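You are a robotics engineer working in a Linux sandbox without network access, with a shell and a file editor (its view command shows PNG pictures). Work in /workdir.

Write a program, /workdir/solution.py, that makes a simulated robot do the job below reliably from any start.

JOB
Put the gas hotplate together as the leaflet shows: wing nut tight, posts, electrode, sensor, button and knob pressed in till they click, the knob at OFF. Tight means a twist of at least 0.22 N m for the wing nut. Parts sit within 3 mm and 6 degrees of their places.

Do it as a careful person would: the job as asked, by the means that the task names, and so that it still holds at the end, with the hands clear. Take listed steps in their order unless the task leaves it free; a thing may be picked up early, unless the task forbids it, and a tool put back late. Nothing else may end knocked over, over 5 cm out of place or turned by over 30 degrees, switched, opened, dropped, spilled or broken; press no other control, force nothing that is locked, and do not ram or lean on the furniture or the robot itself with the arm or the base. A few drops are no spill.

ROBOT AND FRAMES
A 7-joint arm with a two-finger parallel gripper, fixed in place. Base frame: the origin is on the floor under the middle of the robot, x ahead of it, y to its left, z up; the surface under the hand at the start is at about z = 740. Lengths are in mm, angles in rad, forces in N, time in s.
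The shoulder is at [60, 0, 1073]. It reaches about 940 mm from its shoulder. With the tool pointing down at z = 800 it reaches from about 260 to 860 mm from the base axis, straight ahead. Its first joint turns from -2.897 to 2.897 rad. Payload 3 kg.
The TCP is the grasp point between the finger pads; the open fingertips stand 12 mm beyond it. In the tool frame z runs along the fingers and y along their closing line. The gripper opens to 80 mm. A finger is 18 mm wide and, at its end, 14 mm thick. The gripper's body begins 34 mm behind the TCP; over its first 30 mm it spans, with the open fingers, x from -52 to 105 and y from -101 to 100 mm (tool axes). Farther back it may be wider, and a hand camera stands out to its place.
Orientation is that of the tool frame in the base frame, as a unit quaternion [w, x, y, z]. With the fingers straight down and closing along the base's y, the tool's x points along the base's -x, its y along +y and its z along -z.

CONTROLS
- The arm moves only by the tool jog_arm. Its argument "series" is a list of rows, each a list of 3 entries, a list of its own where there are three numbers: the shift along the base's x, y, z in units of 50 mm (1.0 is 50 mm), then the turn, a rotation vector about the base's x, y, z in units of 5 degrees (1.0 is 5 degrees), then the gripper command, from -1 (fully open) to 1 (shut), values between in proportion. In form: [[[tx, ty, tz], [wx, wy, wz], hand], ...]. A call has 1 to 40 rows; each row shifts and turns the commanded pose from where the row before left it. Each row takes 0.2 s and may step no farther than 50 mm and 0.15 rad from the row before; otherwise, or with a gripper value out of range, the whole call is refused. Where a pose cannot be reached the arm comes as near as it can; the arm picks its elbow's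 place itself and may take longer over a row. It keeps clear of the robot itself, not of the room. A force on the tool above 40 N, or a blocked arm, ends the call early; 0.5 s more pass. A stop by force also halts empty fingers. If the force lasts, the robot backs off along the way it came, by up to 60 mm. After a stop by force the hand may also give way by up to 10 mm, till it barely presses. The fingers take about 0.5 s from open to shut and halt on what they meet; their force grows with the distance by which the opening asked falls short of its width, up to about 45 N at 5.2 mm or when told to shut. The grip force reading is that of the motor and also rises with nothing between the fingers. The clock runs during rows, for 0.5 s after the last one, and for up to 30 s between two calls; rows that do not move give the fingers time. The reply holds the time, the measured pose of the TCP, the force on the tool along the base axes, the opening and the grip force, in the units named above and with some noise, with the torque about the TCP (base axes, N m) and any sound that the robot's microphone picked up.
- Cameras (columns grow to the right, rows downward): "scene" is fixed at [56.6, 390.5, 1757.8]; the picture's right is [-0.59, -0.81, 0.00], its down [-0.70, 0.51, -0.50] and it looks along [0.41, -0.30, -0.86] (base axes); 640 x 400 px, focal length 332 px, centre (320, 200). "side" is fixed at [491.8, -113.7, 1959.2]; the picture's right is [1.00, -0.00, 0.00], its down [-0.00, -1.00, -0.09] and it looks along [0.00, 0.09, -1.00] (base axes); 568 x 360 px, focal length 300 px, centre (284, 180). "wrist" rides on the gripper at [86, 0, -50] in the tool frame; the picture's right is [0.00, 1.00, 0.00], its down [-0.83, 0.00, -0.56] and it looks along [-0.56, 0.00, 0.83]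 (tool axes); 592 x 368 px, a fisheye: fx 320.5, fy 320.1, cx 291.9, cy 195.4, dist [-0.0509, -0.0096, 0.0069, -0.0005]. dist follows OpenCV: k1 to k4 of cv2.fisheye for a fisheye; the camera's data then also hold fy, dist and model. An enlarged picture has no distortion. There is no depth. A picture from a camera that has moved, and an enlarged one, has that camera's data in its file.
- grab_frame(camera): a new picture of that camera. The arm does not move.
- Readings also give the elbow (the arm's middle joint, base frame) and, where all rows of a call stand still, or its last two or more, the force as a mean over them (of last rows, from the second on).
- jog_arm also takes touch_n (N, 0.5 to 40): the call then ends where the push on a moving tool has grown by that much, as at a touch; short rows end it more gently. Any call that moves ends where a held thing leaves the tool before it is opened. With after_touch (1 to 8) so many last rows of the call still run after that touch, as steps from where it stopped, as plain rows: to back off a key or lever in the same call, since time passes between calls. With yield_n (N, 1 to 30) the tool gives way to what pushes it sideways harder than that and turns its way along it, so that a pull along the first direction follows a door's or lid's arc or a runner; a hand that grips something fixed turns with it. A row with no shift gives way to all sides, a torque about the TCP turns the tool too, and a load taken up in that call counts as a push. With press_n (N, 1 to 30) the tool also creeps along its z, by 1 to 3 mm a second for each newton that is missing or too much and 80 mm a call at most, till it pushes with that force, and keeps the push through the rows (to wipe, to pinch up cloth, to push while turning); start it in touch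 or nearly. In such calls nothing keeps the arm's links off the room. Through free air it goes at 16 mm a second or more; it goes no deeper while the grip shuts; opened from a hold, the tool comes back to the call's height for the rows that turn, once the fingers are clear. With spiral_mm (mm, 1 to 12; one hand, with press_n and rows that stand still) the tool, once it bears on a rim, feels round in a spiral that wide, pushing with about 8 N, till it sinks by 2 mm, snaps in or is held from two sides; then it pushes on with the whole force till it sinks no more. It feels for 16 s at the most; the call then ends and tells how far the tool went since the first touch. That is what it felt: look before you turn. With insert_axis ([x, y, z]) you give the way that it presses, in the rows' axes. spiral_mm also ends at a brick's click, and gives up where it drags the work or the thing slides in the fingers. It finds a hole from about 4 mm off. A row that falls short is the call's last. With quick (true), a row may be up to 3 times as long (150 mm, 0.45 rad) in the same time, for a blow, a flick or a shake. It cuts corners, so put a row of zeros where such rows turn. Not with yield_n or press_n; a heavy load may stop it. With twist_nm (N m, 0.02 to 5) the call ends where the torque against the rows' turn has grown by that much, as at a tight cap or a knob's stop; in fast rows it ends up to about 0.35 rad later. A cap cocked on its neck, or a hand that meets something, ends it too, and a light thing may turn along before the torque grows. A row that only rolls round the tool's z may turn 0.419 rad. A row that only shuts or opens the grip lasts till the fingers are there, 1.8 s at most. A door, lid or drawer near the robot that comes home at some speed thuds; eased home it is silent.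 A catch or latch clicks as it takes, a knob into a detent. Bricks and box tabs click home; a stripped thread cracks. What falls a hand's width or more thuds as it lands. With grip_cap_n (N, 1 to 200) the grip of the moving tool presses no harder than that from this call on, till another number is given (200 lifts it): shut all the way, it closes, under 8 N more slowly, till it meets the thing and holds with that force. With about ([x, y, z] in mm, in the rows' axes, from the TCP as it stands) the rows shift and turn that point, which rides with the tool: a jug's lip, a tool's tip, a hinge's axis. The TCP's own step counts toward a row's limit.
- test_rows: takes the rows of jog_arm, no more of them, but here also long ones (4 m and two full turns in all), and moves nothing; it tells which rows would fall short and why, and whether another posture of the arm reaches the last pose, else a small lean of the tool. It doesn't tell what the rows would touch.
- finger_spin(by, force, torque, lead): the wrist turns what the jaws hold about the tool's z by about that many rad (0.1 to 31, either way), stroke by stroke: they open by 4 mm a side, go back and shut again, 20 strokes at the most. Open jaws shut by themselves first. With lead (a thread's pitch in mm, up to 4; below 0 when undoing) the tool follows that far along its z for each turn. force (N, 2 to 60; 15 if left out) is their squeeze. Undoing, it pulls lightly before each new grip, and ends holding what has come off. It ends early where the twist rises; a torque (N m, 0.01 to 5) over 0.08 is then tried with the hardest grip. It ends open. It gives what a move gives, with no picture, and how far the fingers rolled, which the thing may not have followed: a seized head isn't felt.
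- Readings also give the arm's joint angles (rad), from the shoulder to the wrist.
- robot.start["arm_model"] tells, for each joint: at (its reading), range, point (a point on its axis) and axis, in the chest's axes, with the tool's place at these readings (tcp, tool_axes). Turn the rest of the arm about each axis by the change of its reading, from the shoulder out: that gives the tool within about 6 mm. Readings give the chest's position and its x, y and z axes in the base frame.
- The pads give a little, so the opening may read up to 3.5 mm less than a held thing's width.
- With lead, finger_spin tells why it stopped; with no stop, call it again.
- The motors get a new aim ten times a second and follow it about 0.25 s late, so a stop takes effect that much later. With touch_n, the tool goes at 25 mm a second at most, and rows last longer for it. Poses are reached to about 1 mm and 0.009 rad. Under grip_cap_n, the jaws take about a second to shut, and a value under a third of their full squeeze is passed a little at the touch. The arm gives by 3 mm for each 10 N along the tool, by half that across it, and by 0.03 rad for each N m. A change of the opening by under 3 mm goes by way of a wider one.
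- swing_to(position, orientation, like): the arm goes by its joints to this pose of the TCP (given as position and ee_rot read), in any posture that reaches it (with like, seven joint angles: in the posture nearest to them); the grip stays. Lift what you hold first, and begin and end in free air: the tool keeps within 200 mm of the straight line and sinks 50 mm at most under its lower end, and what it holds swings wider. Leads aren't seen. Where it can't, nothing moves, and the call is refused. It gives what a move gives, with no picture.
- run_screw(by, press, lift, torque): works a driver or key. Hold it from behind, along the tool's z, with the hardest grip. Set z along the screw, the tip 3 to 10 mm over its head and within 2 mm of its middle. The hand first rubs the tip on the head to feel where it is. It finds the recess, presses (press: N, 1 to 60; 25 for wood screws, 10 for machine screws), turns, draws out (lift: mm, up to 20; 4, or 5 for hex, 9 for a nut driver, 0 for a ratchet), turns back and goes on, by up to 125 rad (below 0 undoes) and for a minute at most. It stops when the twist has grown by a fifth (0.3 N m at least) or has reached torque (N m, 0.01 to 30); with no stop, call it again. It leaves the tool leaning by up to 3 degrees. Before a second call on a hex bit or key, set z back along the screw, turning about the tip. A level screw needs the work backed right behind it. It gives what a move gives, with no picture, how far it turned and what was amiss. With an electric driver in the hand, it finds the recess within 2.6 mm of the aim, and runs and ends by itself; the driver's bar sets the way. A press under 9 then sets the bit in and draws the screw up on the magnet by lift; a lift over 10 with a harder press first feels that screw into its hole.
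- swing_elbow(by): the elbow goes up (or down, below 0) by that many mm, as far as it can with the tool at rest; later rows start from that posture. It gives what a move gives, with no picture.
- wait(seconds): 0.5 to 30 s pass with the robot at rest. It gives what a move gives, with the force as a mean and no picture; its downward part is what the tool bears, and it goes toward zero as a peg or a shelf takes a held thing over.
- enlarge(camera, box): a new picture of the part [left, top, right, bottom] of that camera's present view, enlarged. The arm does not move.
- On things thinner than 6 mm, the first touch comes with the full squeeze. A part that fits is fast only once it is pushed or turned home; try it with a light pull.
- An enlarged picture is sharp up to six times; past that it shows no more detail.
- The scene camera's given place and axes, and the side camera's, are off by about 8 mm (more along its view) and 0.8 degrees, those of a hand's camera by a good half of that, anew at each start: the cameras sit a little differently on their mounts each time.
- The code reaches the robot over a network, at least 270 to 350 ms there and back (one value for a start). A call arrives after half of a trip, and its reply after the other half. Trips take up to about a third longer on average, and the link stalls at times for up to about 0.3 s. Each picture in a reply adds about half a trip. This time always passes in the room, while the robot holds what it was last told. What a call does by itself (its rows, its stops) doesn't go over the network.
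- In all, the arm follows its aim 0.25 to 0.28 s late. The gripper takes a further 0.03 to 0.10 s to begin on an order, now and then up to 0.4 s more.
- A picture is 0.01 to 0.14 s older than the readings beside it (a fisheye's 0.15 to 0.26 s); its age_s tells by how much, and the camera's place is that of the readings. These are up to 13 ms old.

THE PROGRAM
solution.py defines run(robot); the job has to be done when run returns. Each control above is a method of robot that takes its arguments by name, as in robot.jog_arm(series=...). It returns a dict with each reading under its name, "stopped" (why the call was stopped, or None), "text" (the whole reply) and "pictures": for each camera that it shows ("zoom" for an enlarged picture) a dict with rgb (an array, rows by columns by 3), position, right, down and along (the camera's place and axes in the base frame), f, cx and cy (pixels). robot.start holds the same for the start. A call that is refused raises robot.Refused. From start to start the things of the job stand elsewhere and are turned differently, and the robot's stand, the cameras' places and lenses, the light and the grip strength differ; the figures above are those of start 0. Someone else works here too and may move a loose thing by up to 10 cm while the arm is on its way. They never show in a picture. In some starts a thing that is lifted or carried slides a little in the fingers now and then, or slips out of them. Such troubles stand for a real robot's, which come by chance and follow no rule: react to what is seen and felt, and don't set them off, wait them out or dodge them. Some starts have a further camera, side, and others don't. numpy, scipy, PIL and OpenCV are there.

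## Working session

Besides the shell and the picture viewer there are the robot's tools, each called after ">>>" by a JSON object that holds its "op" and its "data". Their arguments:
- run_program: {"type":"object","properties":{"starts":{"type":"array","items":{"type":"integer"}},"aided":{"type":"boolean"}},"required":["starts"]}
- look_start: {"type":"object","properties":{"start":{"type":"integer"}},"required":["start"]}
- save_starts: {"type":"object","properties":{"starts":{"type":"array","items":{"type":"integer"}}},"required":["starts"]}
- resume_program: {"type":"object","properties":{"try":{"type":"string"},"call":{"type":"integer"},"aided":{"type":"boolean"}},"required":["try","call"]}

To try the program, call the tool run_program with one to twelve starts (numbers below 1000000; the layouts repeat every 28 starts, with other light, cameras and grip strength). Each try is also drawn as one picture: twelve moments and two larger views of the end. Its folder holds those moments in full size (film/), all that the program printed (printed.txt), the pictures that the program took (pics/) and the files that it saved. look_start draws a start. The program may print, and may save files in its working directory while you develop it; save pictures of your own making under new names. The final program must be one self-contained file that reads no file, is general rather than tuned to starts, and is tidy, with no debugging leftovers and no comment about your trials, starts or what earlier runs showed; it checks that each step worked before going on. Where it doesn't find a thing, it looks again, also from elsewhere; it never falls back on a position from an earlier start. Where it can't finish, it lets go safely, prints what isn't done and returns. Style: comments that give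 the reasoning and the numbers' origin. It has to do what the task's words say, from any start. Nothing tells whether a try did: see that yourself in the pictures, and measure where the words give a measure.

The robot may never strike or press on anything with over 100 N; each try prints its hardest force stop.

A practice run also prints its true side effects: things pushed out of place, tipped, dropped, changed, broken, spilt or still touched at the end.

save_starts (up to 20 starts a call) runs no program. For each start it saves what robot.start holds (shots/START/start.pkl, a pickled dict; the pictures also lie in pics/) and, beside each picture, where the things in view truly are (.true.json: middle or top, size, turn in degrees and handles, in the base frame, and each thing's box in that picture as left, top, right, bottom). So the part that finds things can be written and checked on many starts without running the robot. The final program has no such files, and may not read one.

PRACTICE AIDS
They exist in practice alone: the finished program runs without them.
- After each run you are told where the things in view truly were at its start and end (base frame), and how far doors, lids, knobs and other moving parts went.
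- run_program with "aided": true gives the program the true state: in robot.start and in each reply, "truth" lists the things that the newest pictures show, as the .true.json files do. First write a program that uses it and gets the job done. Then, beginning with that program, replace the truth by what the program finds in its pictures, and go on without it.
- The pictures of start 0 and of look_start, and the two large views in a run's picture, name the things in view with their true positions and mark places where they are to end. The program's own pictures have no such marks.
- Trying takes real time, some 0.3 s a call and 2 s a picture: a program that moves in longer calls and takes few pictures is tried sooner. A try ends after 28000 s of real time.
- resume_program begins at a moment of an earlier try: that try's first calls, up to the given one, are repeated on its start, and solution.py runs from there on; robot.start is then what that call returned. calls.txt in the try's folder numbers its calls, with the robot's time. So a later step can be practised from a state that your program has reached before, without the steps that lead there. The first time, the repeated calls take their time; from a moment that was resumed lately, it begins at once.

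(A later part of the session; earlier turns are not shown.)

```bash
cd /workdir; cat dev/src/85_steps.py dev/src/90_run.py
```

```text
# ---------------------------------------------------------------- the leaflet's steps

# How each pressed part is held: the TCP's height on it and the width read. Then how far it is raised
# from its place at the start to its seat, and how far above that it first meets its socket or stem.
Fit = namedtuple("Fit", "height width raised entry")
PRESSED = {ELECTRODE: Fit(46, 12.0, 19.8, 15), SENSOR: Fit(43, 10.8, 19.8, 15), POST: Fit(75, 15.6, 14.0, 13),
           BUTTON: Fit(17, 18.0, 60.3, 13), KNOB: Fit(15, 35.8, 60.2, 13)}
LEANS = (0, 10, -10, 20, -20, 30, -30)
HUB_WIDTH, COVER_WIDTH, NUT_WIDTH, HANDLE_WIDTH = 58.3, 57.3, 16.6, 22.0  # as read between the pads
ARM_WIDTHS = {0: 12.8, 90: 12.0, 180: 12.8, 270: 12.0}  # by the face that is up


def arm_grips(roll, leans, places, tips=(0,)):
    """Grips from the side of one face, leaning along the bar; the fingertips stop short of the far face.

    Tipping the hand sideways lifts one end of its body over the drum's rim.
    """
    return [(turn(X, roll + tip) @ move(place, 0, tip_depth(lean) - ARM.half_height(roll) + short + abs(tip) / 3)
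             @ pointing_down(yaw, lean), abs(lean) / 30 + abs(place) / 40 + (short - 2) / 2 + abs(tip) / 4)
            for short in (2, 5) for place in places for yaw in (0, 180) for lean in leans for tip in tips]


class Assembly:
    def __init__(self, robot):
        self.hand = Hand(robot)
        self.eye = Eye(self.hand)
        self.scene = Scene(self.hand, self.eye)
        self.mover = Mover(self.hand, self.eye, self.scene)

    def look_round(self):
        """What has not been seen cannot be avoided, so the table is looked over again while anything is missing."""
        scene = self.scene
        scene.calibrate(scene.find_drum())
        for _ in range(3):
            scene.survey()
            if all(scene.all(kind) for kind in (*dict(LOOSE), *PEGS)):
                break

    def ready(self, kind, seats):
        """The next loose part of a kind, set on its feet if it has fallen over."""
        for _ in range(5):
            part = self.scene.locate(kind, seats)
            if tilt_of(part.pose) < 15:
                return part
            self.set_upright(part)
        raise Trouble(f"the {kind.name} does not stay upright")

    def turning_grips(self, part, heading):
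        """Grips across the axis of a part that has tipped toward this heading; the pads stay off the ground."""
        body, tilt = BODIES[part.kind], tilt_of(part.pose)
        spin = turn(Z, body.spin)
        part.pose = move(*carry(part.pose, body.middle)) @ turn(Z, heading) @ turn(Y, tilt) @ spin @ move(*-body.middle)
        skin = carry(part.pose, body.skin)
        ground, grips = max(skin[:, 2].min(), np.median(self.scene.map(but=part).under(skin))), []
        for hold in body.holds:
            level = inverse(spin) @ move(z=hold) @ turn(Y, -tilt)
            room = (part.pose @ level)[2, 3] - ground
            grips += [(level @ move(z=max(tip_depth(lean) + 1.5 - room, 0)) @ pointing_down(yaw, lean), abs(lean) / 50)
                      for yaw in (0, 180) for lean in range(-50, 51, 10)]
        return grips

    def set_upright(self, part):
        """Turns a part about the level line between the pads: the hand leans one way, then the other.

        One that is upside down is just laid on its side, and one that is hemmed in is taken to where there is room.
        """
        mover, body = self.mover, BODIES[part.kind]
        spin, tilt = turn(Z, body.spin), tilt_of(part.pose)
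        heading = np.degrees(np.arctan2(part.pose[1, 2], part.pose[0, 2]))
        grips = self.turning_grips(part, heading)

        def resting(place, tilts):
            poses = [turn(Y, tilt) @ spin @ move(*-body.middle) for tilt in tilts]
            poses = [move(z=6 - carry(pose, body.skin)[:, 2].min()) @ pose for pose in poses]
            return np.concatenate([any_way_round(place, 30) @ pose for pose in poses])

        if part.kind in PEGS:  # it stands only in its hole
            transfer = mover.plan(part, grips, body.width, any_way_round(self.scene.homes[part.kind]) @ spin)
            if transfer:
                if not mover.insert(mover.fetch(part, transfer, body.width, 20), (3, 5)):
                    raise Trouble(f"the {part.kind.name} does not go into the rack")
                return mover.let_go(transfer.target, body.width)
            beds = resting(self.scene.loose(PLATE)[0].pose @ move(z=PLATE_TOP), (90,))
            transfer = (mover.plan(part, grips, body.width, beds) or mover.plan_askew(part, body.width, beds, 0)
                        or mover.arrange(part, grips, body.width, beds))
        else:  # let go at a tilt of up to 25 degrees, it falls on its feet
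            targets = resting(self.scene.clearing(part), (0, 12, 24, 90, 105, tilt))
            tolls = np.repeat((0, 0.5, 2, 15, 16, 30), 12)
            if tilt > 170:  # it can be taken from any side
                def cost(heading):
                    transfer = mover.plan(part, self.turning_grips(part, heading), body.width, targets, tolls)
                    return transfer.cost if transfer else np.inf

                grips = self.turning_grips(part, min(range(0, 180, 15), key=cost))
            transfer = mover.arrange(part, grips, body.width, targets, tolls)
        mover.lower(mover.fetch(part, transfer, body.width, 10), 1.5, beyond=8, step=1.5)
        mover.let_go(move(z=-6) @ transfer.target, body.width, rough=True)

    def is_seated(self, part, seats):
        """A part that has slipped out of the fingers over its seat may have dropped right into it."""
        for seat in seats:
            shift, spin = difference(seat, part.pose)
            if length(shift[:2]) < 3 and abs(shift[2]) < 3 and length(spin) < 12:
                part.pose, part.fitted = seat, True
        return part.fitted

    def plan_upright(self, part, width, seats, height, yaws=range(0, 360, 15)):
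        """Work on the stud takes an upright hand; if need be, a leaning one first brings the part within its reach."""
        mover = self.mover
        transfer = mover.plan(part, grips_from_above(height, yaws), width, seats)
        if transfer is None:
            places = any_way_round(self.scene.clearing(part))
            transfer = mover.arrange(part, grips_from_above(height, yaws, LEANS), width, places)
            mover.lower(mover.fetch(part, transfer, width, 10), 1.5, step=1.5)
            mover.let_go(transfer.target, width)
            raise Trouble(f"the {part.kind.name} was hard to reach, and has been taken to a handier place")
        return transfer

    def fit_hub(self):
        """The hub's hexagon has its corners between the holes; the holes must face the saddles."""
        mover, seats = self.mover, any_way_round(self.scene.drum @ upright(0, 0, 22, 30), 60)
        hub = self.ready(HUB, seats[:1])
        if self.is_seated(hub, seats):
            return
        # The palm would meet the stud, so the hub is held by its top and drops the last 3 mm.
        transfer = self.plan_upright(hub, HUB_WIDTH, move(z=7) @ seats, 31)
        goal = move(z=-4) @ mover.fetch(hub, transfer, HUB_WIDTH, 66)
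        # The hexagon is 10 mm high.
        if mover.lower(goal, 4, beyond=0, step=3) > 3 and mover.lower(goal, 8, beyond=0) > 3:
            if mover.feel_for_hole(goal, 6) > 3:
                raise Trouble("the hub does not go onto the hexagon")
        mover.let_go(move(z=-7) @ transfer.target, HUB_WIDTH, fitted=True)

    def free_seats(self):
        taken = [arm.centre for arm in self.scene.all(ARM) if arm.fitted]
        return np.array([seat for seat in self.scene.arm_seats()
                         if all(length(seat[:3, 3] - centre) > 20 for centre in taken)])

    def urgency(self, arm):
        """First an arm that has fallen or is on the plate, which has to be free for the others; then the nearest."""
        return not arm.fallen, not self.on_plate(arm), arm.put_off, not arm.rough, length(arm.centre[:2])

    def fit_arms(self, count):
        """Seats arms till there are that many in the drum."""
        if any(arm.fallen for arm in self.scene.all(ARM)):
            self.scene.check_arms()
        while len(self.free_seats()) > 6 - count:
            self.scene.locate(PLATE)
            self.fit_arm()
            self.scene.check_arms()
            if any(arm.fallen for arm in self.scene.all(ARM)):
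                raise Trouble("an arm does not lie in its seat")

    def fit_arm(self):
        """Brings one arm to a seat, by way of the plate where it has to be turned over.

        Level fingers cannot roll a bar that lies on the table. So it is taken with the hand leaning
        along it, stood on its end on the plate, taken again from the side of its ports and laid down.
        """
        mover, purpose = self.mover, None
        for _ in range(12):
            if purpose != "stand":
                arm = self.scene.locate(ARM, order=self.urgency)
            purpose, transfer, width = self.plan_arm(arm)
            if purpose is None:
                arm.put_off += 1
                continue
            if purpose == "drag":
                mover.drag(arm, transfer)
                continue
            if purpose == "seat":
                goal = mover.fetch(arm, transfer, width, 40)  # high enough to clear the stud, should it have slid
                if not mover.insert(goal, (4, 7, 10)):
                    raise Trouble("the spigot does not go into the hub")
                return mover.let_go(transfer.target, width, fitted=True)
            goal = mover.fetch(arm, transfer, width, 12)
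            # One that has swung down in the fingers meets the plate early, and is pushed level again.
            if mover.lower(goal, 1.5, beyond=8, step=1.5) > 14 and purpose == "bed":
                mover.lower(goal, 7, beyond=0, step=2)
            mover.let_go(transfer.target, width + 14)
        raise Trouble("the arm cannot be brought to its seat")

    def plan_arm(self, arm):
        """The next move of an arm: to a seat, onto its end, or just to where there is room."""
        plan, roll = self.mover.plan, ARM.uppermost(arm.pose)
        if abs(arm.pose[2, 0]) > 0.9:  # it may slide along while it hangs upright, so it is measured again
            return "bed", plan(arm, self.standing_grips(arm.pose), ARM_WIDTHS[0], self.beds(0)), ARM_WIDTHS[0]
        grips = arm_grips(roll, (0, 12, -12, 24, -24, 35, -35, 45, -45), range(-22 if roll else -33, 34, 11),
                          (0, 5, -5, 10, -10) if arm.rough else (0,))
        width, options = ARM_WIDTHS[roll], []

        def best():
            return min((option for option in options if option[1]), key=lambda o: o[1].cost, default=(None, None))

        def wanting(cost):
            return best()[1] is None or best()[1].cost > cost

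        if roll == 0:
            options.append(("seat", plan(arm, grips, width, self.free_seats())))
        elif arm.flat:
            options.append(("stand", plan(arm, grips, width, *self.stands(arm))))
        # One more move is worth about as much as working near a joint's end or close to other things.
        if wanting(6) and not (self.on_plate(arm) and best()[1]):
            options.append(("bed", plan(arm, grips, width, self.beds(roll), 5)))
        others = [other for other in self.scene.loose(ARM) if other is not arm]
        if wanting(10) and not (arm.put_off or arm.rough or self.on_plate(arm)) and others:
            return None, None, width  # there may be more room once the others are gone
        if wanting(10) and not self.on_plate(arm):
            options.append(("drag", self.mover.plan_drag(arm, grips, width, self.beds(roll), 5)))
        if wanting(30):
            options.append(("bed", self.mover.plan_askew(arm, width, self.beds(roll), 6)))
        return *best(), width

    def on_plate(self, arm):
        return length(arm.centre - self.scene.loose(PLATE)[0].centre) < 130

    def beds(self, roll):
        """An arm lying on the plate; ports up, it rests on its spigot and its far end."""
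        rest = move(z=11.5) @ turn(Y, 6.6) if roll == 0 else move(z=ARM.half_height(roll)) @ turn(X, -roll)
        plate = self.scene.loose(PLATE)[0].pose
        return any_way_round(plate @ move(z=PLATE_TOP), 20) @ rest

    @staticmethod
    def standing_grips(pose):
        """Grips on the upper half of a standing arm, from the side of its ports and a little above."""
        up = np.sign(pose[2, 0])
        grips = arm_grips(0, (-25, 25, -35, 35, -45, 45), (16 * up,))
        return [(grip, cost) for grip, cost in grips[:len(grips) // 2] if (pose @ grip)[2, 2] < 0]

    def stands(self, arm):
        """An arm on either end on the plate, each with the cost of taking it from there and laying it down."""
        world, plate = self.scene.map(but=arm), self.scene.loose(PLATE)[0]
        spot = upright(*plate.pose[:2, 3], TABLE + PLATE_TOP + 49, yaw_of(self.scene.drum)) @ move(-40)
        stands, costs = [], []
        for end in (90, -90):
            poses = any_way_round(spot) @ turn(Y, end)
            best = np.inf
            for grip, cost in self.standing_grips(poses[0]):
                onward = self.hand.rate(world, self.beds(0) @ grip, 22)[1].min()
                best = np.minimum(best, self.hand.rate(world, poses @ grip, 22)[1] + cost + onward)
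            stands += list(poses[np.isfinite(best)])
            costs += list(best[np.isfinite(best)])
        if not stands:
            raise Trouble("there is no room to stand an arm on the plate")
        return np.array(stands), np.array(costs) - min(costs)

    def fit_cover(self):
        mover, seats = self.mover, any_way_round(self.scene.drum @ move(z=62.5))
        cover = self.ready(COVER, seats[:1])
        if self.is_seated(cover, seats):
            return
        transfer = self.plan_upright(cover, COVER_WIDTH, seats, 15)
        goal = mover.fetch(cover, transfer, COVER_WIDTH, 30)
        if not mover.insert(goal, (4, 7, 10)):
            raise Trouble("the cover does not go down on the arms")
        mover.let_go(transfer.target, COVER_WIDTH, fitted=True)

    def fit_nut(self):
        """The nut is held by its body, set on the stud and spun down until it turns too hard."""
        mover, hand, seats = self.mover, self.hand, any_way_round(self.scene.drum @ move(z=73.5))
        nut = self.ready(NUT, move(z=6) @ seats[:12:2])
        transfer = self.plan_upright(nut, NUT_WIDTH, seats, 14, (0, 180))
        goal = mover.fetch(nut, transfer, NUT_WIDTH, 22)
        # The thread takes hold 9 mm above the cover; 5 mm higher, the nut would stand on the stud's tip.
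        gap = mover.lower(goal, 3, beyond=-6, step=1.5)
        if gap > 12.5:
            gap = mover.feel_for_hole(goal, 4)
        if not 6.5 < gap < 12 + SLIDE:
            raise Trouble("the wing nut does not meet the stud")
        hand.load = None
        for _ in range(7):  # a call makes about 3 mm
            stopped = hand.note(hand.robot.finger_spin(by=25, force=20, torque=0.35, lead=1.25))["stopped"]
            hand.aim, hand.opening = hand.pose, hand.width
            travel = gap - (hand.pose[2, 3] - goal[2, 3])
            # The strokes slip at about 0.3 N m, and say so; otherwise the twist has reached the 0.35 asked for.
            slipped = re.search(r"about ([\d.]+) N m", stopped or "")
            if stopped and travel > 4 and (float(slipped[1]) > 0.24 if slipped else "torque" in stopped):
                return mover.let_go(transfer.target, 30, fitted=True)
            if travel > 14 and not stopped:
                raise Trouble("the wing nut does not take the thread")
        mover.let_go(transfer.target, 30, fitted=True)
        raise Stuck("the wing nut does not come tight on the cover")

    def plan_press(self, part, place):
        how = PRESSED[part.kind]
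        seat = self.scene.drum @ move(*place, how.raised)
        # The knob's pointer runs along its x, and OFF is printed on the side away from the drum.
        targets = (seat @ turn(Z, 180))[None] if part.kind is KNOB else any_way_round(seat)
        return self.mover.arrange(part, grips_from_above(how.height, leans=LEANS), how.width, targets)

    def press_in(self, kind, place):
        how = PRESSED[kind]
        part = self.ready(kind, [self.scene.drum @ move(*place, how.raised)])
        transfer = self.plan_press(part, place)
        self.press_home(part, transfer, self.mover.fetch(part, transfer, how.width, how.entry + 6))

    def press_home(self, part, transfer, goal):
        """Presses the held part into its socket or onto its stem, a little harder each time, till it clicks."""
        mover, hand, kind = self.mover, self.hand, part.kind
        clicks = hand.clicks
        for force in (5, 8, 10):
            gap = mover.lower(goal, force, beyond=2 + force / 3, step=1.5)
            if gap > SLIDE + 2 and hand.clicks <= clicks:
                gap = mover.feel_for_hole(goal, force)
                goal = move(*(hand.pose - goal)[:2, 3]) @ goal
            if hand.clicks > clicks:
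                break
        if hand.clicks <= clicks and gap > SLIDE + 2:
            raise Trouble(f"the {kind.name} does not go in")
        mover.let_go(transfer.target, PRESSED[kind].width, fitted=True)
        if not self.press_from_above([part.top], clicks + 1):
            part.fitted, part.fallen = False, True
            raise Trouble(f"the {kind.name} does not click")
        self.scene.check_drum()

    def press_from_above(self, tops, clicks):
        """Presses on these places with the fingertips till that many parts have clicked; True if they have."""
        for force, top in product((10, 14, 20), tops):
            if self.hand.clicks < clicks:
                self.mover.feel_height(top, force)
        return self.hand.clicks >= clicks

    def check_clicks(self):
        """A knock can undo a click. Those parts that can still be got at are then pressed again."""
        pressed = [part for part in self.scene.parts if part.kind in PRESSED]
        tops = [part.top for part in pressed]
        if self.scene.all(PLATE)[0].fitted:
            tops = self.plate_tops() + [part.top for part in pressed if part.kind not in PEGS]
        if not self.press_from_above(tops, len(pressed)):
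            raise Stuck("a part was heard to pop out, and does not click in again")

    def fit_knob(self):
        """Fits the knob and looks at its pointer. Twisting a skewed one undoes its click, so it is pressed again."""
        mover, scene = self.mover, self.scene
        if not any(knob.fitted for knob in scene.all(KNOB)):
            self.press_in(KNOB, VALVE_SHAFT)
        knob = scene.all(KNOB)[0]
        for _ in range(3):
            pose, score = KNOB.refine(scene.close_views(knob), knob.pose)
            if score < FOUND or abs(wrapped(yaw_of(pose) - yaw_of(scene.drum) - 180)) < 4.5:
                return
            knob.pose, knob.fitted = pose, False
            transfer = self.plan_press(knob, VALVE_SHAFT)
            mover.grasp(knob, transfer, PRESSED[KNOB].width)
            goal = transfer.target @ mover.grip
            self.hand.reach(transfer.target @ turn(Z, 10) @ mover.grip, goal, step=3)
            self.press_home(knob, transfer, goal)
        raise Stuck("the knob does not point to OFF")

    def plate_path(self, plate):
        """Poses of the plate from the table to the posts, with its +x handle in the hand; and step sizes.

        It weighs 10 N, and the pads hold only a quarter of the moment that it has about a handle. So it
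        goes like a wheelbarrow: tipped up on the other handle, drawn to the nearest post, levered over
        that, and slid on till the ring on its underside can drop round all three posts.
        """
        frame = self.scene.drum @ turn(Z, -90)

        def tipped(pose, tilt):
            pose = pose @ move(-203, 0, 11) @ turn(Y, -tilt) @ move(203, 0, -11)
            feet = carry(pose, [(-133, 0, 0), (-203, 0, 11)])[:, 2] - (0, 5)  # the ring, the handle's rounded end
            return move(z=TABLE - feet.min()) @ pose

        def on_post(tilt, contact):
            return frame @ move(-107, 0, 100) @ turn(Y, -tilt) @ move(-contact, 0, -6)

        # At 14 degrees the handle is above the drum's rim; from then on the underside stays 25 mm over the post.
        found, plate = plate, self.scene.homes[PLATE]
        if plate[:3, 0] @ frame[:3, 0] < 0:
            plate = plate @ turn(Z, 180)
        path = [(tipped(plate, tilt), 10) for tilt in (0, 5, 14)]
        for share, tilt, place in ((0.4, 21, -275), (0.9, 28, -150), (1, 36, -85)):
            shift, spin = difference(frame @ move(place), plate)
            aside = (1 - share) * (shift @ frame[:3, 1])
            path.append((tipped(frame @ move(place, -aside) @ turn(Z, (share - 1) * spin[2]), tilt), 12))
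        # At 36 degrees the underside clears the drum's rim and meets the post 34 mm behind its middle.
        path += [(on_post(36, -34.5), 6)] + [(on_post(tilt, -30), 6) for tilt in (30, 23, 16, 9)]
        path += [(on_post(9, -107), 5), (on_post(4, -107), 2), (on_post(0, -107), 2)]
        # If it has slipped out of the fingers on the way, it goes on from the nearest of these poses that lifts it.
        ends = np.array([200 * X, -200 * X])
        apart = [length(carry(pose, ends) - carry(found, ends)).sum()
                 + 1000 * (carry(pose, ends)[0, 2] < carry(found, ends)[0, 2] + 5) for pose, _ in path]
        return [(found, 6)] + path[np.argmin(apart):]

    def take_plate(self, plate, path):
        """Grips the +x handle in the way that lets the arm follow the whole path most easily."""
        hand, world = self.hand, self.scene.map()
        grips = np.array([move(place) @ grip for place in (180, 192)
                          for grip, _ in grips_from_above(14, (0, 180), range(-30, 31, 10))])
        starts, costs = hand.rate(world, plate.pose @ grips, 34)
        q, worst = starts, np.zeros(len(grips))
        for pose in path:
            q, solved = hand.kin.solve(pose @ grips, q, 20, 0.1)
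            worst = np.maximum(worst, np.where(solved, hand.kin.strain(q), np.inf))
        k = (costs + worst + (grips[:, 0, 3] - 180) / 12).argmin()
        if np.isinf(costs[k] + worst[k]):
            raise Trouble("the hand has no room to take the plate")
        pose = plate.pose @ grips[k]
        opening = self.mover.room_to_open(world, pose, HANDLE_WIDTH + 3)
        self.mover.grasp(plate, Transfer(0, grips[k], pose, starts[k], None, None, opening), HANDLE_WIDTH)

    def fit_plate(self):
        scene, hand, mover = self.scene, self.hand, self.mover
        if not any(plate.fitted for plate in scene.all(PLATE)):
            plate = scene.locate(PLATE)
            if plate.pose[:3, 0] @ scene.drum[:3, 1] > 0:
                plate.pose = plate.pose @ turn(Z, 180)
            path = self.plate_path(plate.pose)
            self.take_plate(plate, [pose for pose, _ in path])
            for done, (pose, step) in enumerate(path):
                if not hand.go(pose @ mover.grip, step=step):
                    hand.go(*(pose @ mover.grip for pose, _ in path[done::-1]), step=8)
                    mover.let_go(path[0][0], HANDLE_WIDTH)
                    raise Trouble("the plate was stopped on its way")
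            mover.let_go(path[-1][0], HANDLE_WIDTH, fitted=True)
        self.centre_plate(scene.all(PLATE)[0])

    def centre_plate(self, plate):
        """The ring leaves some play, and may have come down on a post: looks, corrects, and feels."""
        scene, mover = self.scene, self.mover
        for _ in range(4):
            seat = scene.check_plate(plate)
            shift, spin = difference(seat, plate.pose)
            centred = length(shift[:2]) < 1.8 and abs(spin[2]) < 3
            if centred and all(abs(mover.feel_height(top)) < 2.5 for top in self.plate_tops()):
                return
            self.take_plate(plate, [seat])
            self.hand.go(seat @ mover.grip, step=1, settle=2)
            mover.let_go(seat, HANDLE_WIDTH, fitted=True)
        raise Trouble("the plate does not settle on the posts")

    def plate_tops(self):
        """Where the seated plate's top is, over each post."""
        return [self.scene.drum @ move(*socket, PLATE_SEAT + PLATE_TOP) for socket in POST_SOCKETS]


def leaflet_steps(job):
    steps = [("survey", job.look_round), ("hub", job.fit_hub)]
    steps += [(f"burner arm {count}", partial(job.fit_arms, count)) for count in range(1, 7)]
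    steps += [("cover", job.fit_cover), ("wing nut", job.fit_nut)]
    pressed = [(ELECTRODE, WHITE_SOCKET), (SENSOR, COPPER_SOCKET), *((POST, socket) for socket in POST_SOCKETS),
               (BUTTON, SPARK_STEM)]
    steps += [(kind.name, partial(job.press_in, kind, place)) for kind, place in pressed]
    return steps + [("knob", job.fit_knob), ("clicks", job.check_clicks),
                    ("plate", job.fit_plate), ("clicks under the plate", job.check_clicks)]


def achieve(job, name, step):
    for attempt in range(12):
        try:
            if attempt and job.scene.homes:  # whatever went wrong may have shifted the drum
                job.scene.check_drum()
            step()
            print(f"{name}: done")
            return True
        except Exception as trouble:  # whatever it is, the hand has to let go safely
            print(f"{name}: {trouble}")
            job.mover.recover()
            if isinstance(trouble, Stuck):
                break
    return False


def run(robot):
    job = Assembly(robot)
    steps = leaflet_steps(job)
    while steps and achieve(job, *steps[0]):
        del steps[0]
    job.hand.rise(100)
    if steps:
        print("Not done:", ", ".join(name for name, _ in steps))
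```

```bash
cd /workdir; cat dev/src/70_scene.py
```

```text
# ---------------------------------------------------------------- where everything is

class Part:
    def __init__(self, kind, pose, fallen=False):
        self.kind, self.pose = kind, pose
        self.fitted = False  # it is in its place on the hotplate
        self.flat = False  # an arm that is known to lie level
        self.doubted = False
        self.put_off = 0  # how often it was too hard to get at, and others were taken first
        self.fallen = fallen  # it is somewhere near this pose, in any attitude
        self.trail = []  # places on the way that it was being carried along when it fell
        self.rough = False  # it has been found after a fall, and is known to a few mm only

    @property
    def centre(self):
        return carry(self.pose, self.kind.middle)

    @property
    def top(self):
        return self.pose @ move(z=self.kind.solid[:, 2].max())


LOOSE = ((LEAFLET, 1), (PLATE, 1), (RACK, 1), (TRAY, 1), (HUB, 1), (COVER, 1), (KNOB, 1), (BUTTON, 1), (NUT, 1),
         (ARM, 6))
LARGE = (PLATE, RACK, TRAY)  # other things may lie on these
TABLE_HALF = np.array([360.0, 618.0])
FOUND = 0.3  # parts score 0.4 to 0.9 where they are, other things less than 0.2


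class Scene:
    """Finds the things on the table and keeps track of them."""

    def __init__(self, hand, eye):
        self.hand, self.eye = hand, eye
        self.drum = self.table = None
        self.parts = []
        self.room = HeightMap()
        self.homes = {}  # where a part of each kind last stood, on the table or in the rack
        self.misses = []  # where the fingers shut on the wrong width; twice, if on nothing
        self.bumps = 0  # how often they met something unforeseen since the last survey

    def all(self, kind):
        return [part for part in self.parts if part.kind is kind]

    def loose(self, kind):
        """The loose parts of a kind, fallen ones first; the table is searched again if none is known."""
        for _ in range(2):
            if all(part.fitted for part in self.all(kind)):
                self.survey()
        if all(part.fitted for part in self.all(kind)):
            self.parts.append(Part(kind, self.homes.get(kind, self.drum), fallen=True))
        return sorted((part for part in self.all(kind) if not part.fitted),
                      key=lambda part: (not part.fallen, not part.rough))

    def map(self, but=None, floor=TABLE):
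        world = HeightMap()
        np.maximum(self.room.heights, floor, out=world.heights)
        world.add(carry(self.drum, DRUM_SOLID))
        for part in self.parts:
            if part is not but and not part.fallen:
                world.add(carry(part.pose, part.kind.solid))
        return world

    def clearing(self, part):
        """A place on the table with room all round, at a handy distance from the robot."""
        world = self.map(but=part)
        places = world.places()[::4, ::4]
        free = (places[..., 2] < TABLE + 2) & self.on_table(places, -40)
        room = ndimage.distance_transform_edt(free) * 4 * world.CELL
        merit = np.minimum(room, 130) - np.abs(length(places[..., :2]) - HANDY - 50) / 5
        return upright(*places.reshape(-1, 3)[merit.argmax()])

    def from_above(self, target):
        """Sides to look from: straight above, else ever more from the robot's side."""
        home = np.degrees(np.arctan2(-target[1], -target[0]))
        return [(home, 0), (home, 12), (home + 60, 20), (home - 60, 20), (home, 25), (home + 180, 15), (home, 40)]

    def wide_view(self, world, place, height):
        target = np.array([*place[:2], TABLE])
        self.eye.aim(world, target + 100 * Z, height - 100, self.from_above(target),
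                     yaw_of(self.drum) + np.array([0, -20, 20, -45, 45]))
        return self.eye.picture()

    def find_drum(self):
        """From high up, finds the drum, the table's edges and the leaflet, the only tall thing; returns the views."""
        unknown = HeightMap()
        unknown.heights[:] = TABLE + 260
        for x, y in ((560, 0), (480, -350), (480, 350), (650, 0)):
            self.eye.aim(unknown, (x, y, TABLE + 300), 340, [(180, 0), (180, 15)], [0])
            views = [self.eye.picture()]
            self.drum = spot_drum(views[0])
            if self.drum is not None:
                break
        else:
            raise Trouble("the drum is not to be seen")
        for y in (350, -150):
            target = carry(self.drum, (-60, y, 320))
            self.eye.aim(unknown, target, 280, self.from_above(target), [yaw_of(self.drum)])
            views.append(self.eye.picture())
        self.find_table(views[1:])
        self.parts = self.search(LEAFLET, views[1:], 1, reach=600) or self.search(LEAFLET, views[:1], 1, reach=600)
        return views

    def find_table(self, views):
        """Past the table's far and left edges are walls, past the right one a bench."""
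        edge = rectangle(-TABLE_HALF[0], TABLE_HALF[0], -TABLE_HALF[1], TABLE_HALF[1], 0, 80)
        guesses = [self.drum @ move(x, y) for x in (20, 120) for y in (-60, 60, 180)]
        self.table, support = max((fit(views, lambda eye: edge, guess, (80, 80, 0.01, 0.01, 0.01, 4),
                                       (20, 14, 9, 6, 4, 2.5), WARM) for guess in guesses), key=lambda f: f[1])
        if support < 0.25:
            raise Trouble("the table's edges are not to be seen")
        x, y, _ = np.moveaxis(carry(inverse(self.table), self.room.places()), -1, 0)
        self.room.heights[y < -TABLE_HALF[1] - 170] = TABLE + 150
        self.room.heights[(x > TABLE_HALF[0] + 10) | (y > TABLE_HALF[1] + 10)] = TABLE + 2000

    def calibrate(self, high_views):
        """Five views of the drum from all round tell both its place and how the camera sits.

        Only the high views, which have the drum off their middle, tell the drum's turn from the camera's roll.
        """
        world, centre, views = self.map(floor=TABLE + 90), carry(self.drum, (-35, 0, 45)), []
        for yaw, tilt, distance in ((-90, 25, 260), (0, 0, 330), (0, 35, 250), (90, 25, 260), (160, 0, 250)):
            yaw += yaw_of(self.drum)
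            sides = [(yaw + 180 + aside, tilt * share) for share in (1, 0.5) for aside in (0, -40, 40)]
            with suppress(Trouble):
                self.eye.aim(world, centre + 50 * Z * (tilt == 0), distance - 50 * (tilt == 0), sides,
                             yaw + np.array([0, -25, 25, -50, 50]), blind=True)
                views.append(self.eye.picture(centre, 190))
        if len(views) < 3:
            raise Trouble("the camera cannot be brought round the drum")
        self.drum, support, self.eye.mount = fit(
            views + high_views, drum_outline, self.drum, (20, 20, 0.3, 0.01, 0.01, 5),
            (12, 9, 6, 4, 2.5, 2.5, 1.5, 1, 1, 0.7), mount=self.eye.mount)
        if support < 0.5:
            raise Trouble("the drum could not be measured")

    def screened(self, view, kind):
        """The view without the tall things, which hide parts and have patterns that could pass for them."""
        view = copy(view)
        view.open = view.open.copy()
        for solid in DRUM_HULLS:
            view.hide(carry(self.drum, solid))
        for part in self.parts:
            if (part.kind is LEAFLET and kind is not LEAFLET) or (part.kind in PEGS and kind is ARM):
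                view.hide(carry(part.pose, part.kind.solid[::37]))
        return view

    def on_table(self, points, margin):
        return (np.abs(carry(inverse(self.table), points)[..., :2]) < TABLE_HALF - margin).all(-1)

    def clashes(self, part, others, ground):
        """Is it off the table, inside something, or just another thing seen once more?"""
        if not self.on_table(part.centre, 8):
            return True
        top = carry(part.pose, np.linspace(-45 * X, 45 * X, 10)) + 7 * Z
        if part.kind is ARM and np.mean(ground.headroom(top[:, None], 2) < 5) > 0.3:
            return True
        for other in others:
            x, y, _ = carry(inverse(other.pose), part.centre)
            if other.kind is ARM and part.kind is ARM:
                offset = carry(turn(Z, -yaw_of(other.pose)), part.centre - other.centre)
                if abs(offset[0]) < 60 and abs(offset[1]) < 9 and abs(other.pose[:3, 0] @ part.pose[:3, 0]) > 0.9:
                    return True
            elif other.kind is not ARM and other.kind.radius < 40 and np.hypot(x, y) < other.kind.radius + 4:
                return True
        return False

    def search(self, kind, views, wanted, centre=None, reach=270, but=None):
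        """The parts of a kind that show best in these views, leaving out those already known."""
        known = [part for part in self.parts if part is not but and not part.fallen]
        ground, found, guesses = HeightMap(), [], []
        for part in known:
            if part.kind in LARGE:
                ground.add(carry(part.pose, part.kind.solid))
        views = [self.screened(view, kind) for view in views]
        for view in views:
            middle, window = (view.pose[:3, 3], reach) if centre is None else (centre, reach + kind.radius + 10)
            guesses += kind.guesses(view, middle, window, yaw_of(self.drum))
        guesses = [Part(kind, guess) for _, guess in sorted(guesses, key=lambda g: -g[0])
                   if centre is None or length(guess[:2, 3] - centre[:2]) < reach]
        for part in [guess for guess in guesses if not self.clashes(guess, known, ground)][:14 * wanted]:
            if any(score > 0.45 and length(part.centre - other.centre) < 20 for score, other in found):
                continue
            seeing = [view for view in views if view.colours(part.centre[None])[1][0]]
            seeing.sort(key=lambda view: length(view.pose[:2, 3] - part.centre[:2]))
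            if seeing:
                part.pose, score = kind.refine(seeing[:3], part.pose)
                found.append((score, part))
        kept, least = [], FOUND - 0.1 * (kind is ARM and reach > 50)  # from afar an arm's ports may not show
        for score, part in sorted(found, key=lambda f: -f[0]):
            if score > least and len(kept) < wanted and not self.clashes(part, known + kept, ground):
                kept.append(part)
        return kept

    def survey(self):
        """Looks over the whole table, in two rows of five views, for all that is still loose."""
        world, views = self.map(floor=TABLE + 90), []
        rows = np.linspace(110 - TABLE_HALF[1], TABLE_HALF[1] - 240, 5)
        jitter = np.random.uniform(-25, 25, 2) * (len(self.parts) > 1)  # a second survey sees it from elsewhere
        for x, y in [(-230, y) for y in rows] + [(70, y) for y in rows[::-1]]:
            with suppress(Trouble):
                views.append(self.wide_view(world, carry(self.table, (x + jitter[0], y + jitter[1], 0)), 360))
        self.take_stock(views)
        self.bumps = 0

    @staticmethod
    def stays(part, views):
        pose, support = fit(views, part.kind.outline, part.pose, tint=part.kind.tint)
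        return support > 0.2 and length(carry(pose, part.kind.middle) - part.centre) < 6

    def take_stock(self, views):
        """Finds the loose things anew; a large one that does not show stays on the map as an obstacle."""
        large = [part for part in self.parts if part.kind in LARGE]
        self.parts = [part for part in self.parts if part.fitted or part.fallen or part.rough or part.kind is LEAFLET
                      or (part.kind is RACK and self.stays(part, views))]
        for kind, count in LOOSE:
            if len(self.all(kind)) < count:
                self.parts += (self.search(kind, views, count - len(self.all(kind)))
                               or [part for part in large if part.kind is kind])
            for rack in self.all(RACK) if kind is RACK else []:
                for peg, x in RACK_PLACES:
                    guess = rack.pose @ move(x)
                    views.sort(key=lambda view: length(view.pose[:2, 3] - guess[:2, 3]))
                    self.homes.setdefault(peg, guess)
                    if peg.refine(views[:2], guess)[1] > 0.1:
                        self.parts.append(Part(peg, guess))

    def close_views(self, part):
        """A view from above; for an arm, whose height is not known, one from each side."""
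        world, centre, kind = self.map(but=part), part.centre, part.kind
        if kind is not ARM:
            self.eye.aim(world, centre, 170 + 1.1 * kind.radius, self.from_above(centre))
            return [self.eye.picture(centre, kind.radius + 35)]
        views, yaw = [], yaw_of(part.pose)
        sides = [[(yaw + side + off, tilt) for off, tilt in ((0, 20), (45, 25), (-45, 25), (0, 6))]
                 + self.from_above(centre)[::-1] for side in (90, -90)]
        for choices in sides:
            taken = self.eye.aim(world, centre, 210, choices)
            sides[1][:] = [side for side in sides[1] if length(np.subtract(polar(side[1], side[0]),
                                                                           polar(taken[1], taken[0]))) > 18]
            views.append(self.eye.picture(centre, 80))
        return views

    def views_round(self, centre, distance, radius, blind):
        """Pictures from three sides that differ by 20 degrees or more."""
        world, home, views = self.map(), self.from_above(centre)[0][0], []
        sides = [(home + aside, tilt) for tilt in (26, 13) for aside in (60, -60, 180, 0, 120, -120)]
        sides[2:2] = [(home, 0)]
        sides += [(home + aside, 42) for aside in (0, 40, -40)]
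        self.hand.set_opening(80)
        with suppress(Trouble):
            for _ in range(3):
                bearing, tilt = self.eye.aim(world, centre, distance, sides, blind=blind)
                sides = [side for side in sides if length(np.subtract(polar(*side[::-1]), polar(tilt, bearing))) > 20]
                views.append(self.eye.picture(centre, radius))
        return views

    def measure(self, part):
        """Measures a part from close by; True if it stands about where it was thought to."""
        views = self.close_views(part)
        for found in self.search(part.kind, views, 1, part.centre, 20, but=part):
            part.pose, part.rough = found.pose, False
            self.homes[part.kind] = part.pose
            if part.kind is ARM:
                self.lay_flat(part, [self.screened(view, ARM) for view in views])
            return True
        return False

    def look_near(self, part):
        """Looks for a part as far round as someone may have moved it, and measures it there."""
        view, pose = self.wide_view(self.map(), part.centre, 330), part.pose
        for found in self.search(part.kind, [view], 1, part.centre, 130, but=part):
            part.pose = found.pose
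            if self.measure(part):
                return True
        part.pose = pose
        return False

    def hide_lookalikes(self, views, part):
        """Blanks what is known and could pass for this part, and places where it was grasped at in vain."""
        pale = part.kind in (POST, ELECTRODE, ARM)
        hulls = [carry(other.pose, other.kind.solid[::7]) for other in self.parts
                 if other is not part and not other.fallen and other.kind not in LARGE
                 and (not other.fitted or (pale and other.kind in (ARM, *PEGS)))]
        hulls += [carry(self.drum, piece) for piece in DRUM_EDGES if pale]
        if part.kind in (POST, ARM):
            hulls.append(carry(self.drum, column(10, 30, 41)[::7] + (*WHITE_SOCKET, 0)))
        hulls += [place + shell((-12, -12, -5), (12, 12, 5), 24) for place in self.misses
                  if np.sum(length(np.array(self.misses) - place) < 12) > 2]
        for view in views:
            for hull in hulls:
                view.hide(hull)

    def find_standing(self, arm, views):
        """An arm that slips as it is lifted from its end may stay standing on the plate."""
        plate = self.loose(PLATE)[0]
        if sum(view.colours(plate.centre[None])[1][0] for view in views) > 1:
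            for end in self.search(ARM_END, views, 2, plate.centre, 110, but=arm):
                views = self.views_round(end.centre - 30 * Z, 210, 90, False)
                foot, score = max((ARM_END.refine(views, end.pose @ turn(Z, yaw)) for yaw in (0, 90)), key=lambda f: f[1])
                if len(views) > 1 and score > 0.4:
                    arm.pose, arm.rough, arm.flat = ARM.stood(views, foot), True, False
                    return True
        return False

    def hunt(self, part, place, seats):
        """Finds a part in any attitude near a place: first from afar, then the likeliest from close by."""
        body, ground, size = BODIES[part.kind], self.map(but=part), max(part.kind.radius - 50, 0)
        dark = np.array([self.drum[:2, 3]] + [plate.centre[:2] for plate in self.all(PLATE)])

        def look(centre, distance, reach, blind):
            views = self.views_round(centre, distance + size, reach + 60 + size, blind)
            self.hide_lookalikes(views, part)
            return views, body.find(views, ground, dark, centre, reach, seats) if len(views) > 1 else []

        looked, found = [], []
        views, likely = look(np.array([*place[:2], TABLE + 40]), 290, 120, True)
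        if part.kind is ARM and self.find_standing(part, views):
            return True
        for score, pose in likely:
            centre = carry(pose, body.middle)
            fresh = all(length(centre - other) > 25 for other in looked)
            if score > 0.2 and len(looked) < 3 and fresh and self.on_table(centre, 0):
                looked.append(centre)
                views, near = look(centre, 210, 20, False)
                found += [(*best, views) for best in near[:1]]
                if found and found[-1][0] > 0.55:
                    break
        score, pose, views = max(found, key=lambda f: f[0], default=(0, None, None))
        if score < FOUND:
            return False
        if part.kind is ARM:  # how it is rolled does not matter till it lies on the plate
            pose = ARM.levelled(pose) @ turn(X, ARM.uppermost(pose) + 180) if abs(pose[2, 0]) < 0.9 else pose
        elif tilt_of(pose) < 15 or part.kind is PLATE:
            pose = part.kind.refine(views, pose, (0.5, 0.5, 0.01, 0.01, 0.01, 5))[0]
        part.pose, part.rough, part.flat = pose, True, False
        if tilt_of(pose) < 10 and abs(pose[2, 3] - TABLE) < 3:
            self.measure(part)
        return True

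    def locate(self, kind, seats=(), order=None):
        """The next loose part of a kind, freshly measured; order ranks them, and it may have fallen into seats."""
        if self.bumps > 1:
            self.survey()
        for _ in range(4):
            part = min(self.loose(kind), key=order or (lambda part: 0))
            holes = [*seats, self.homes[kind]] if kind in PEGS and kind in self.homes else seats
            places = [part.centre, *part.trail]
            if part.fallen:  # it may have rolled anywhere
                grid = [carry(self.table, (x, y, 0)) for x in (-270, -90, 90, 270) for y in range(-540, 541, 180)]
                places += sorted(grid, key=lambda place: length(place - part.centre))
            if (not (part.fallen or part.rough) and self.measure(part)
                    or (kind is ARM or not (part.fallen or part.rough)) and self.look_near(part)
                    or any(self.hunt(part, place, holes) for place in places)):
                part.fallen, part.trail = False, []
                return part
            if part.fallen:
                raise Stuck(f"the {kind.name} is nowhere to be seen")
            if part.rough:
                part.fallen = True
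            else:
                self.survey()
        raise Trouble(f"the {kind.name} cannot be made out")

    def still_there(self, part):
        """A last look from just above the grip, since someone may have moved the part meanwhile."""
        if part.doubted or part.rough:  # it has been measured again after such a look, or would not pass one
            part.doubted = False
            return True
        view = self.eye.picture(part.centre, part.kind.radius + 25)
        if part.kind is not ARM:
            pose, support = fit([view], part.kind.outline, part.pose, tint=part.kind.tint)
        elif abs(part.pose[2, 0]) < 0.9:
            pose, support = ARM.fit_face([view], part.pose, (3, 0.3, 0.3, 0.01, 0.3, 0.3))
        else:
            return True
        sight = unit(part.centre - view.pose[:3, 3])  # along this, one picture tells little
        part.doubted = support < 0.2 or length(np.cross(carry(pose, part.kind.middle) - part.centre, sight)) > 3
        return not part.doubted

    def check_drum(self):
        """Looks down into the drum, follows it if it has shifted, and returns that view."""
        centre = carry(self.drum, (-25, 0, 60))
        self.eye.aim(self.map(), centre + 40 * Z, 250, self.from_above(centre))
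        view = self.eye.picture(centre, 175)
        drum, support = max((fit([view], drum_outline, self.drum @ turn(Z, yaw), sigmas=(14, 9, *FINE))
                             for yaw in (0, -6, 6, -12, 12)), key=lambda f: f[1])
        shift, spin = difference(drum, self.drum)
        if support > 0.4 and (length(shift) > 1.2 or length(spin) > 0.6):
            for part in self.parts:
                if part.fitted:
                    part.pose = drum @ inverse(self.drum) @ part.pose
            self.drum = drum
        return view

    def arm_seats(self):
        return np.array([self.drum @ turn(Z, bearing) @ move(63.5, 0, 56.5) for bearing in ARM_BEARINGS])

    def check_arms(self):
        """Looks whether the fitted arms lie in their seats, and whether a fallen one has landed in its own."""
        view = self.check_drum()
        for seat in self.arm_seats():
            there = [arm for arm in self.all(ARM)
                     if (arm.fitted or arm.fallen) and length(arm.centre[:2] - seat[:2, 3]) < 25]
            for arm in sorted(there, key=lambda arm: arm.fallen)[:1]:
                arm.fitted = ARM.lies_at([view], seat) or ARM.lies_at(self.close_views(Part(ARM, seat)), seat)
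                arm.pose, arm.fallen = seat, not arm.fitted

    def check_plate(self, plate):
        """Measures the plate on the posts, and the drum by its panel; returns where the plate belongs."""
        centre = carry(self.drum, (-30, 0, 100))
        self.eye.aim(self.map(), centre + 40 * Z, 300, self.from_above(centre))
        view = self.eye.picture(centre, 215)
        pose, support = fit([view], PLATE.outline, plate.pose, sigmas=(12, 9, *FINE))
        if support < 0.4:
            plate.fitted, plate.fallen = False, True
            raise Trouble("the plate does not lie on the posts")
        plate.pose, _ = fit([view], lambda eye: HANDLES, pose, (0.01, 0.01, 0.01, 0.01, 0.01, 5), tint=WARM)
        drum, support = fit([view], lambda eye: PANEL[PANEL[:, 0] < -160], self.drum, (9, 9, 0.01, 0.01, 0.01, 0.01))
        if support > 0.4 and length(difference(drum, self.drum)[0]) > 1.5:
            self.drum = drum
        return self.drum @ upright(0, 0, PLATE_SEAT, -90)

    def lay_flat(self, part, views):
        """An arm on its side or back, with only level ground under it, lies flat on that."""
        roll, world = ARM.uppermost(part.pose), self.map(but=part)
        ground = world.under(carry(part.pose, ARM.solid[::7]))
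        level = np.median(ground) + ARM.half_height(roll)
        part.flat = roll != 0 and np.ptp(ground) < 2 and abs(part.pose[2, 3] - level) < 5 and abs(part.pose[2, 0]) < 0.1
        if part.flat:
            guess = upright(*part.pose[:2, 3], level, yaw_of(part.pose)) @ turn(X, -roll)
            slack = (3, 3, 0.01, 0.01, 0.01, 3) if roll == 180 else (3, 0.01, 3, 0.01, 3, 0.01)
            part.pose = ARM.fit_face(views, guess, slack)[0]
```

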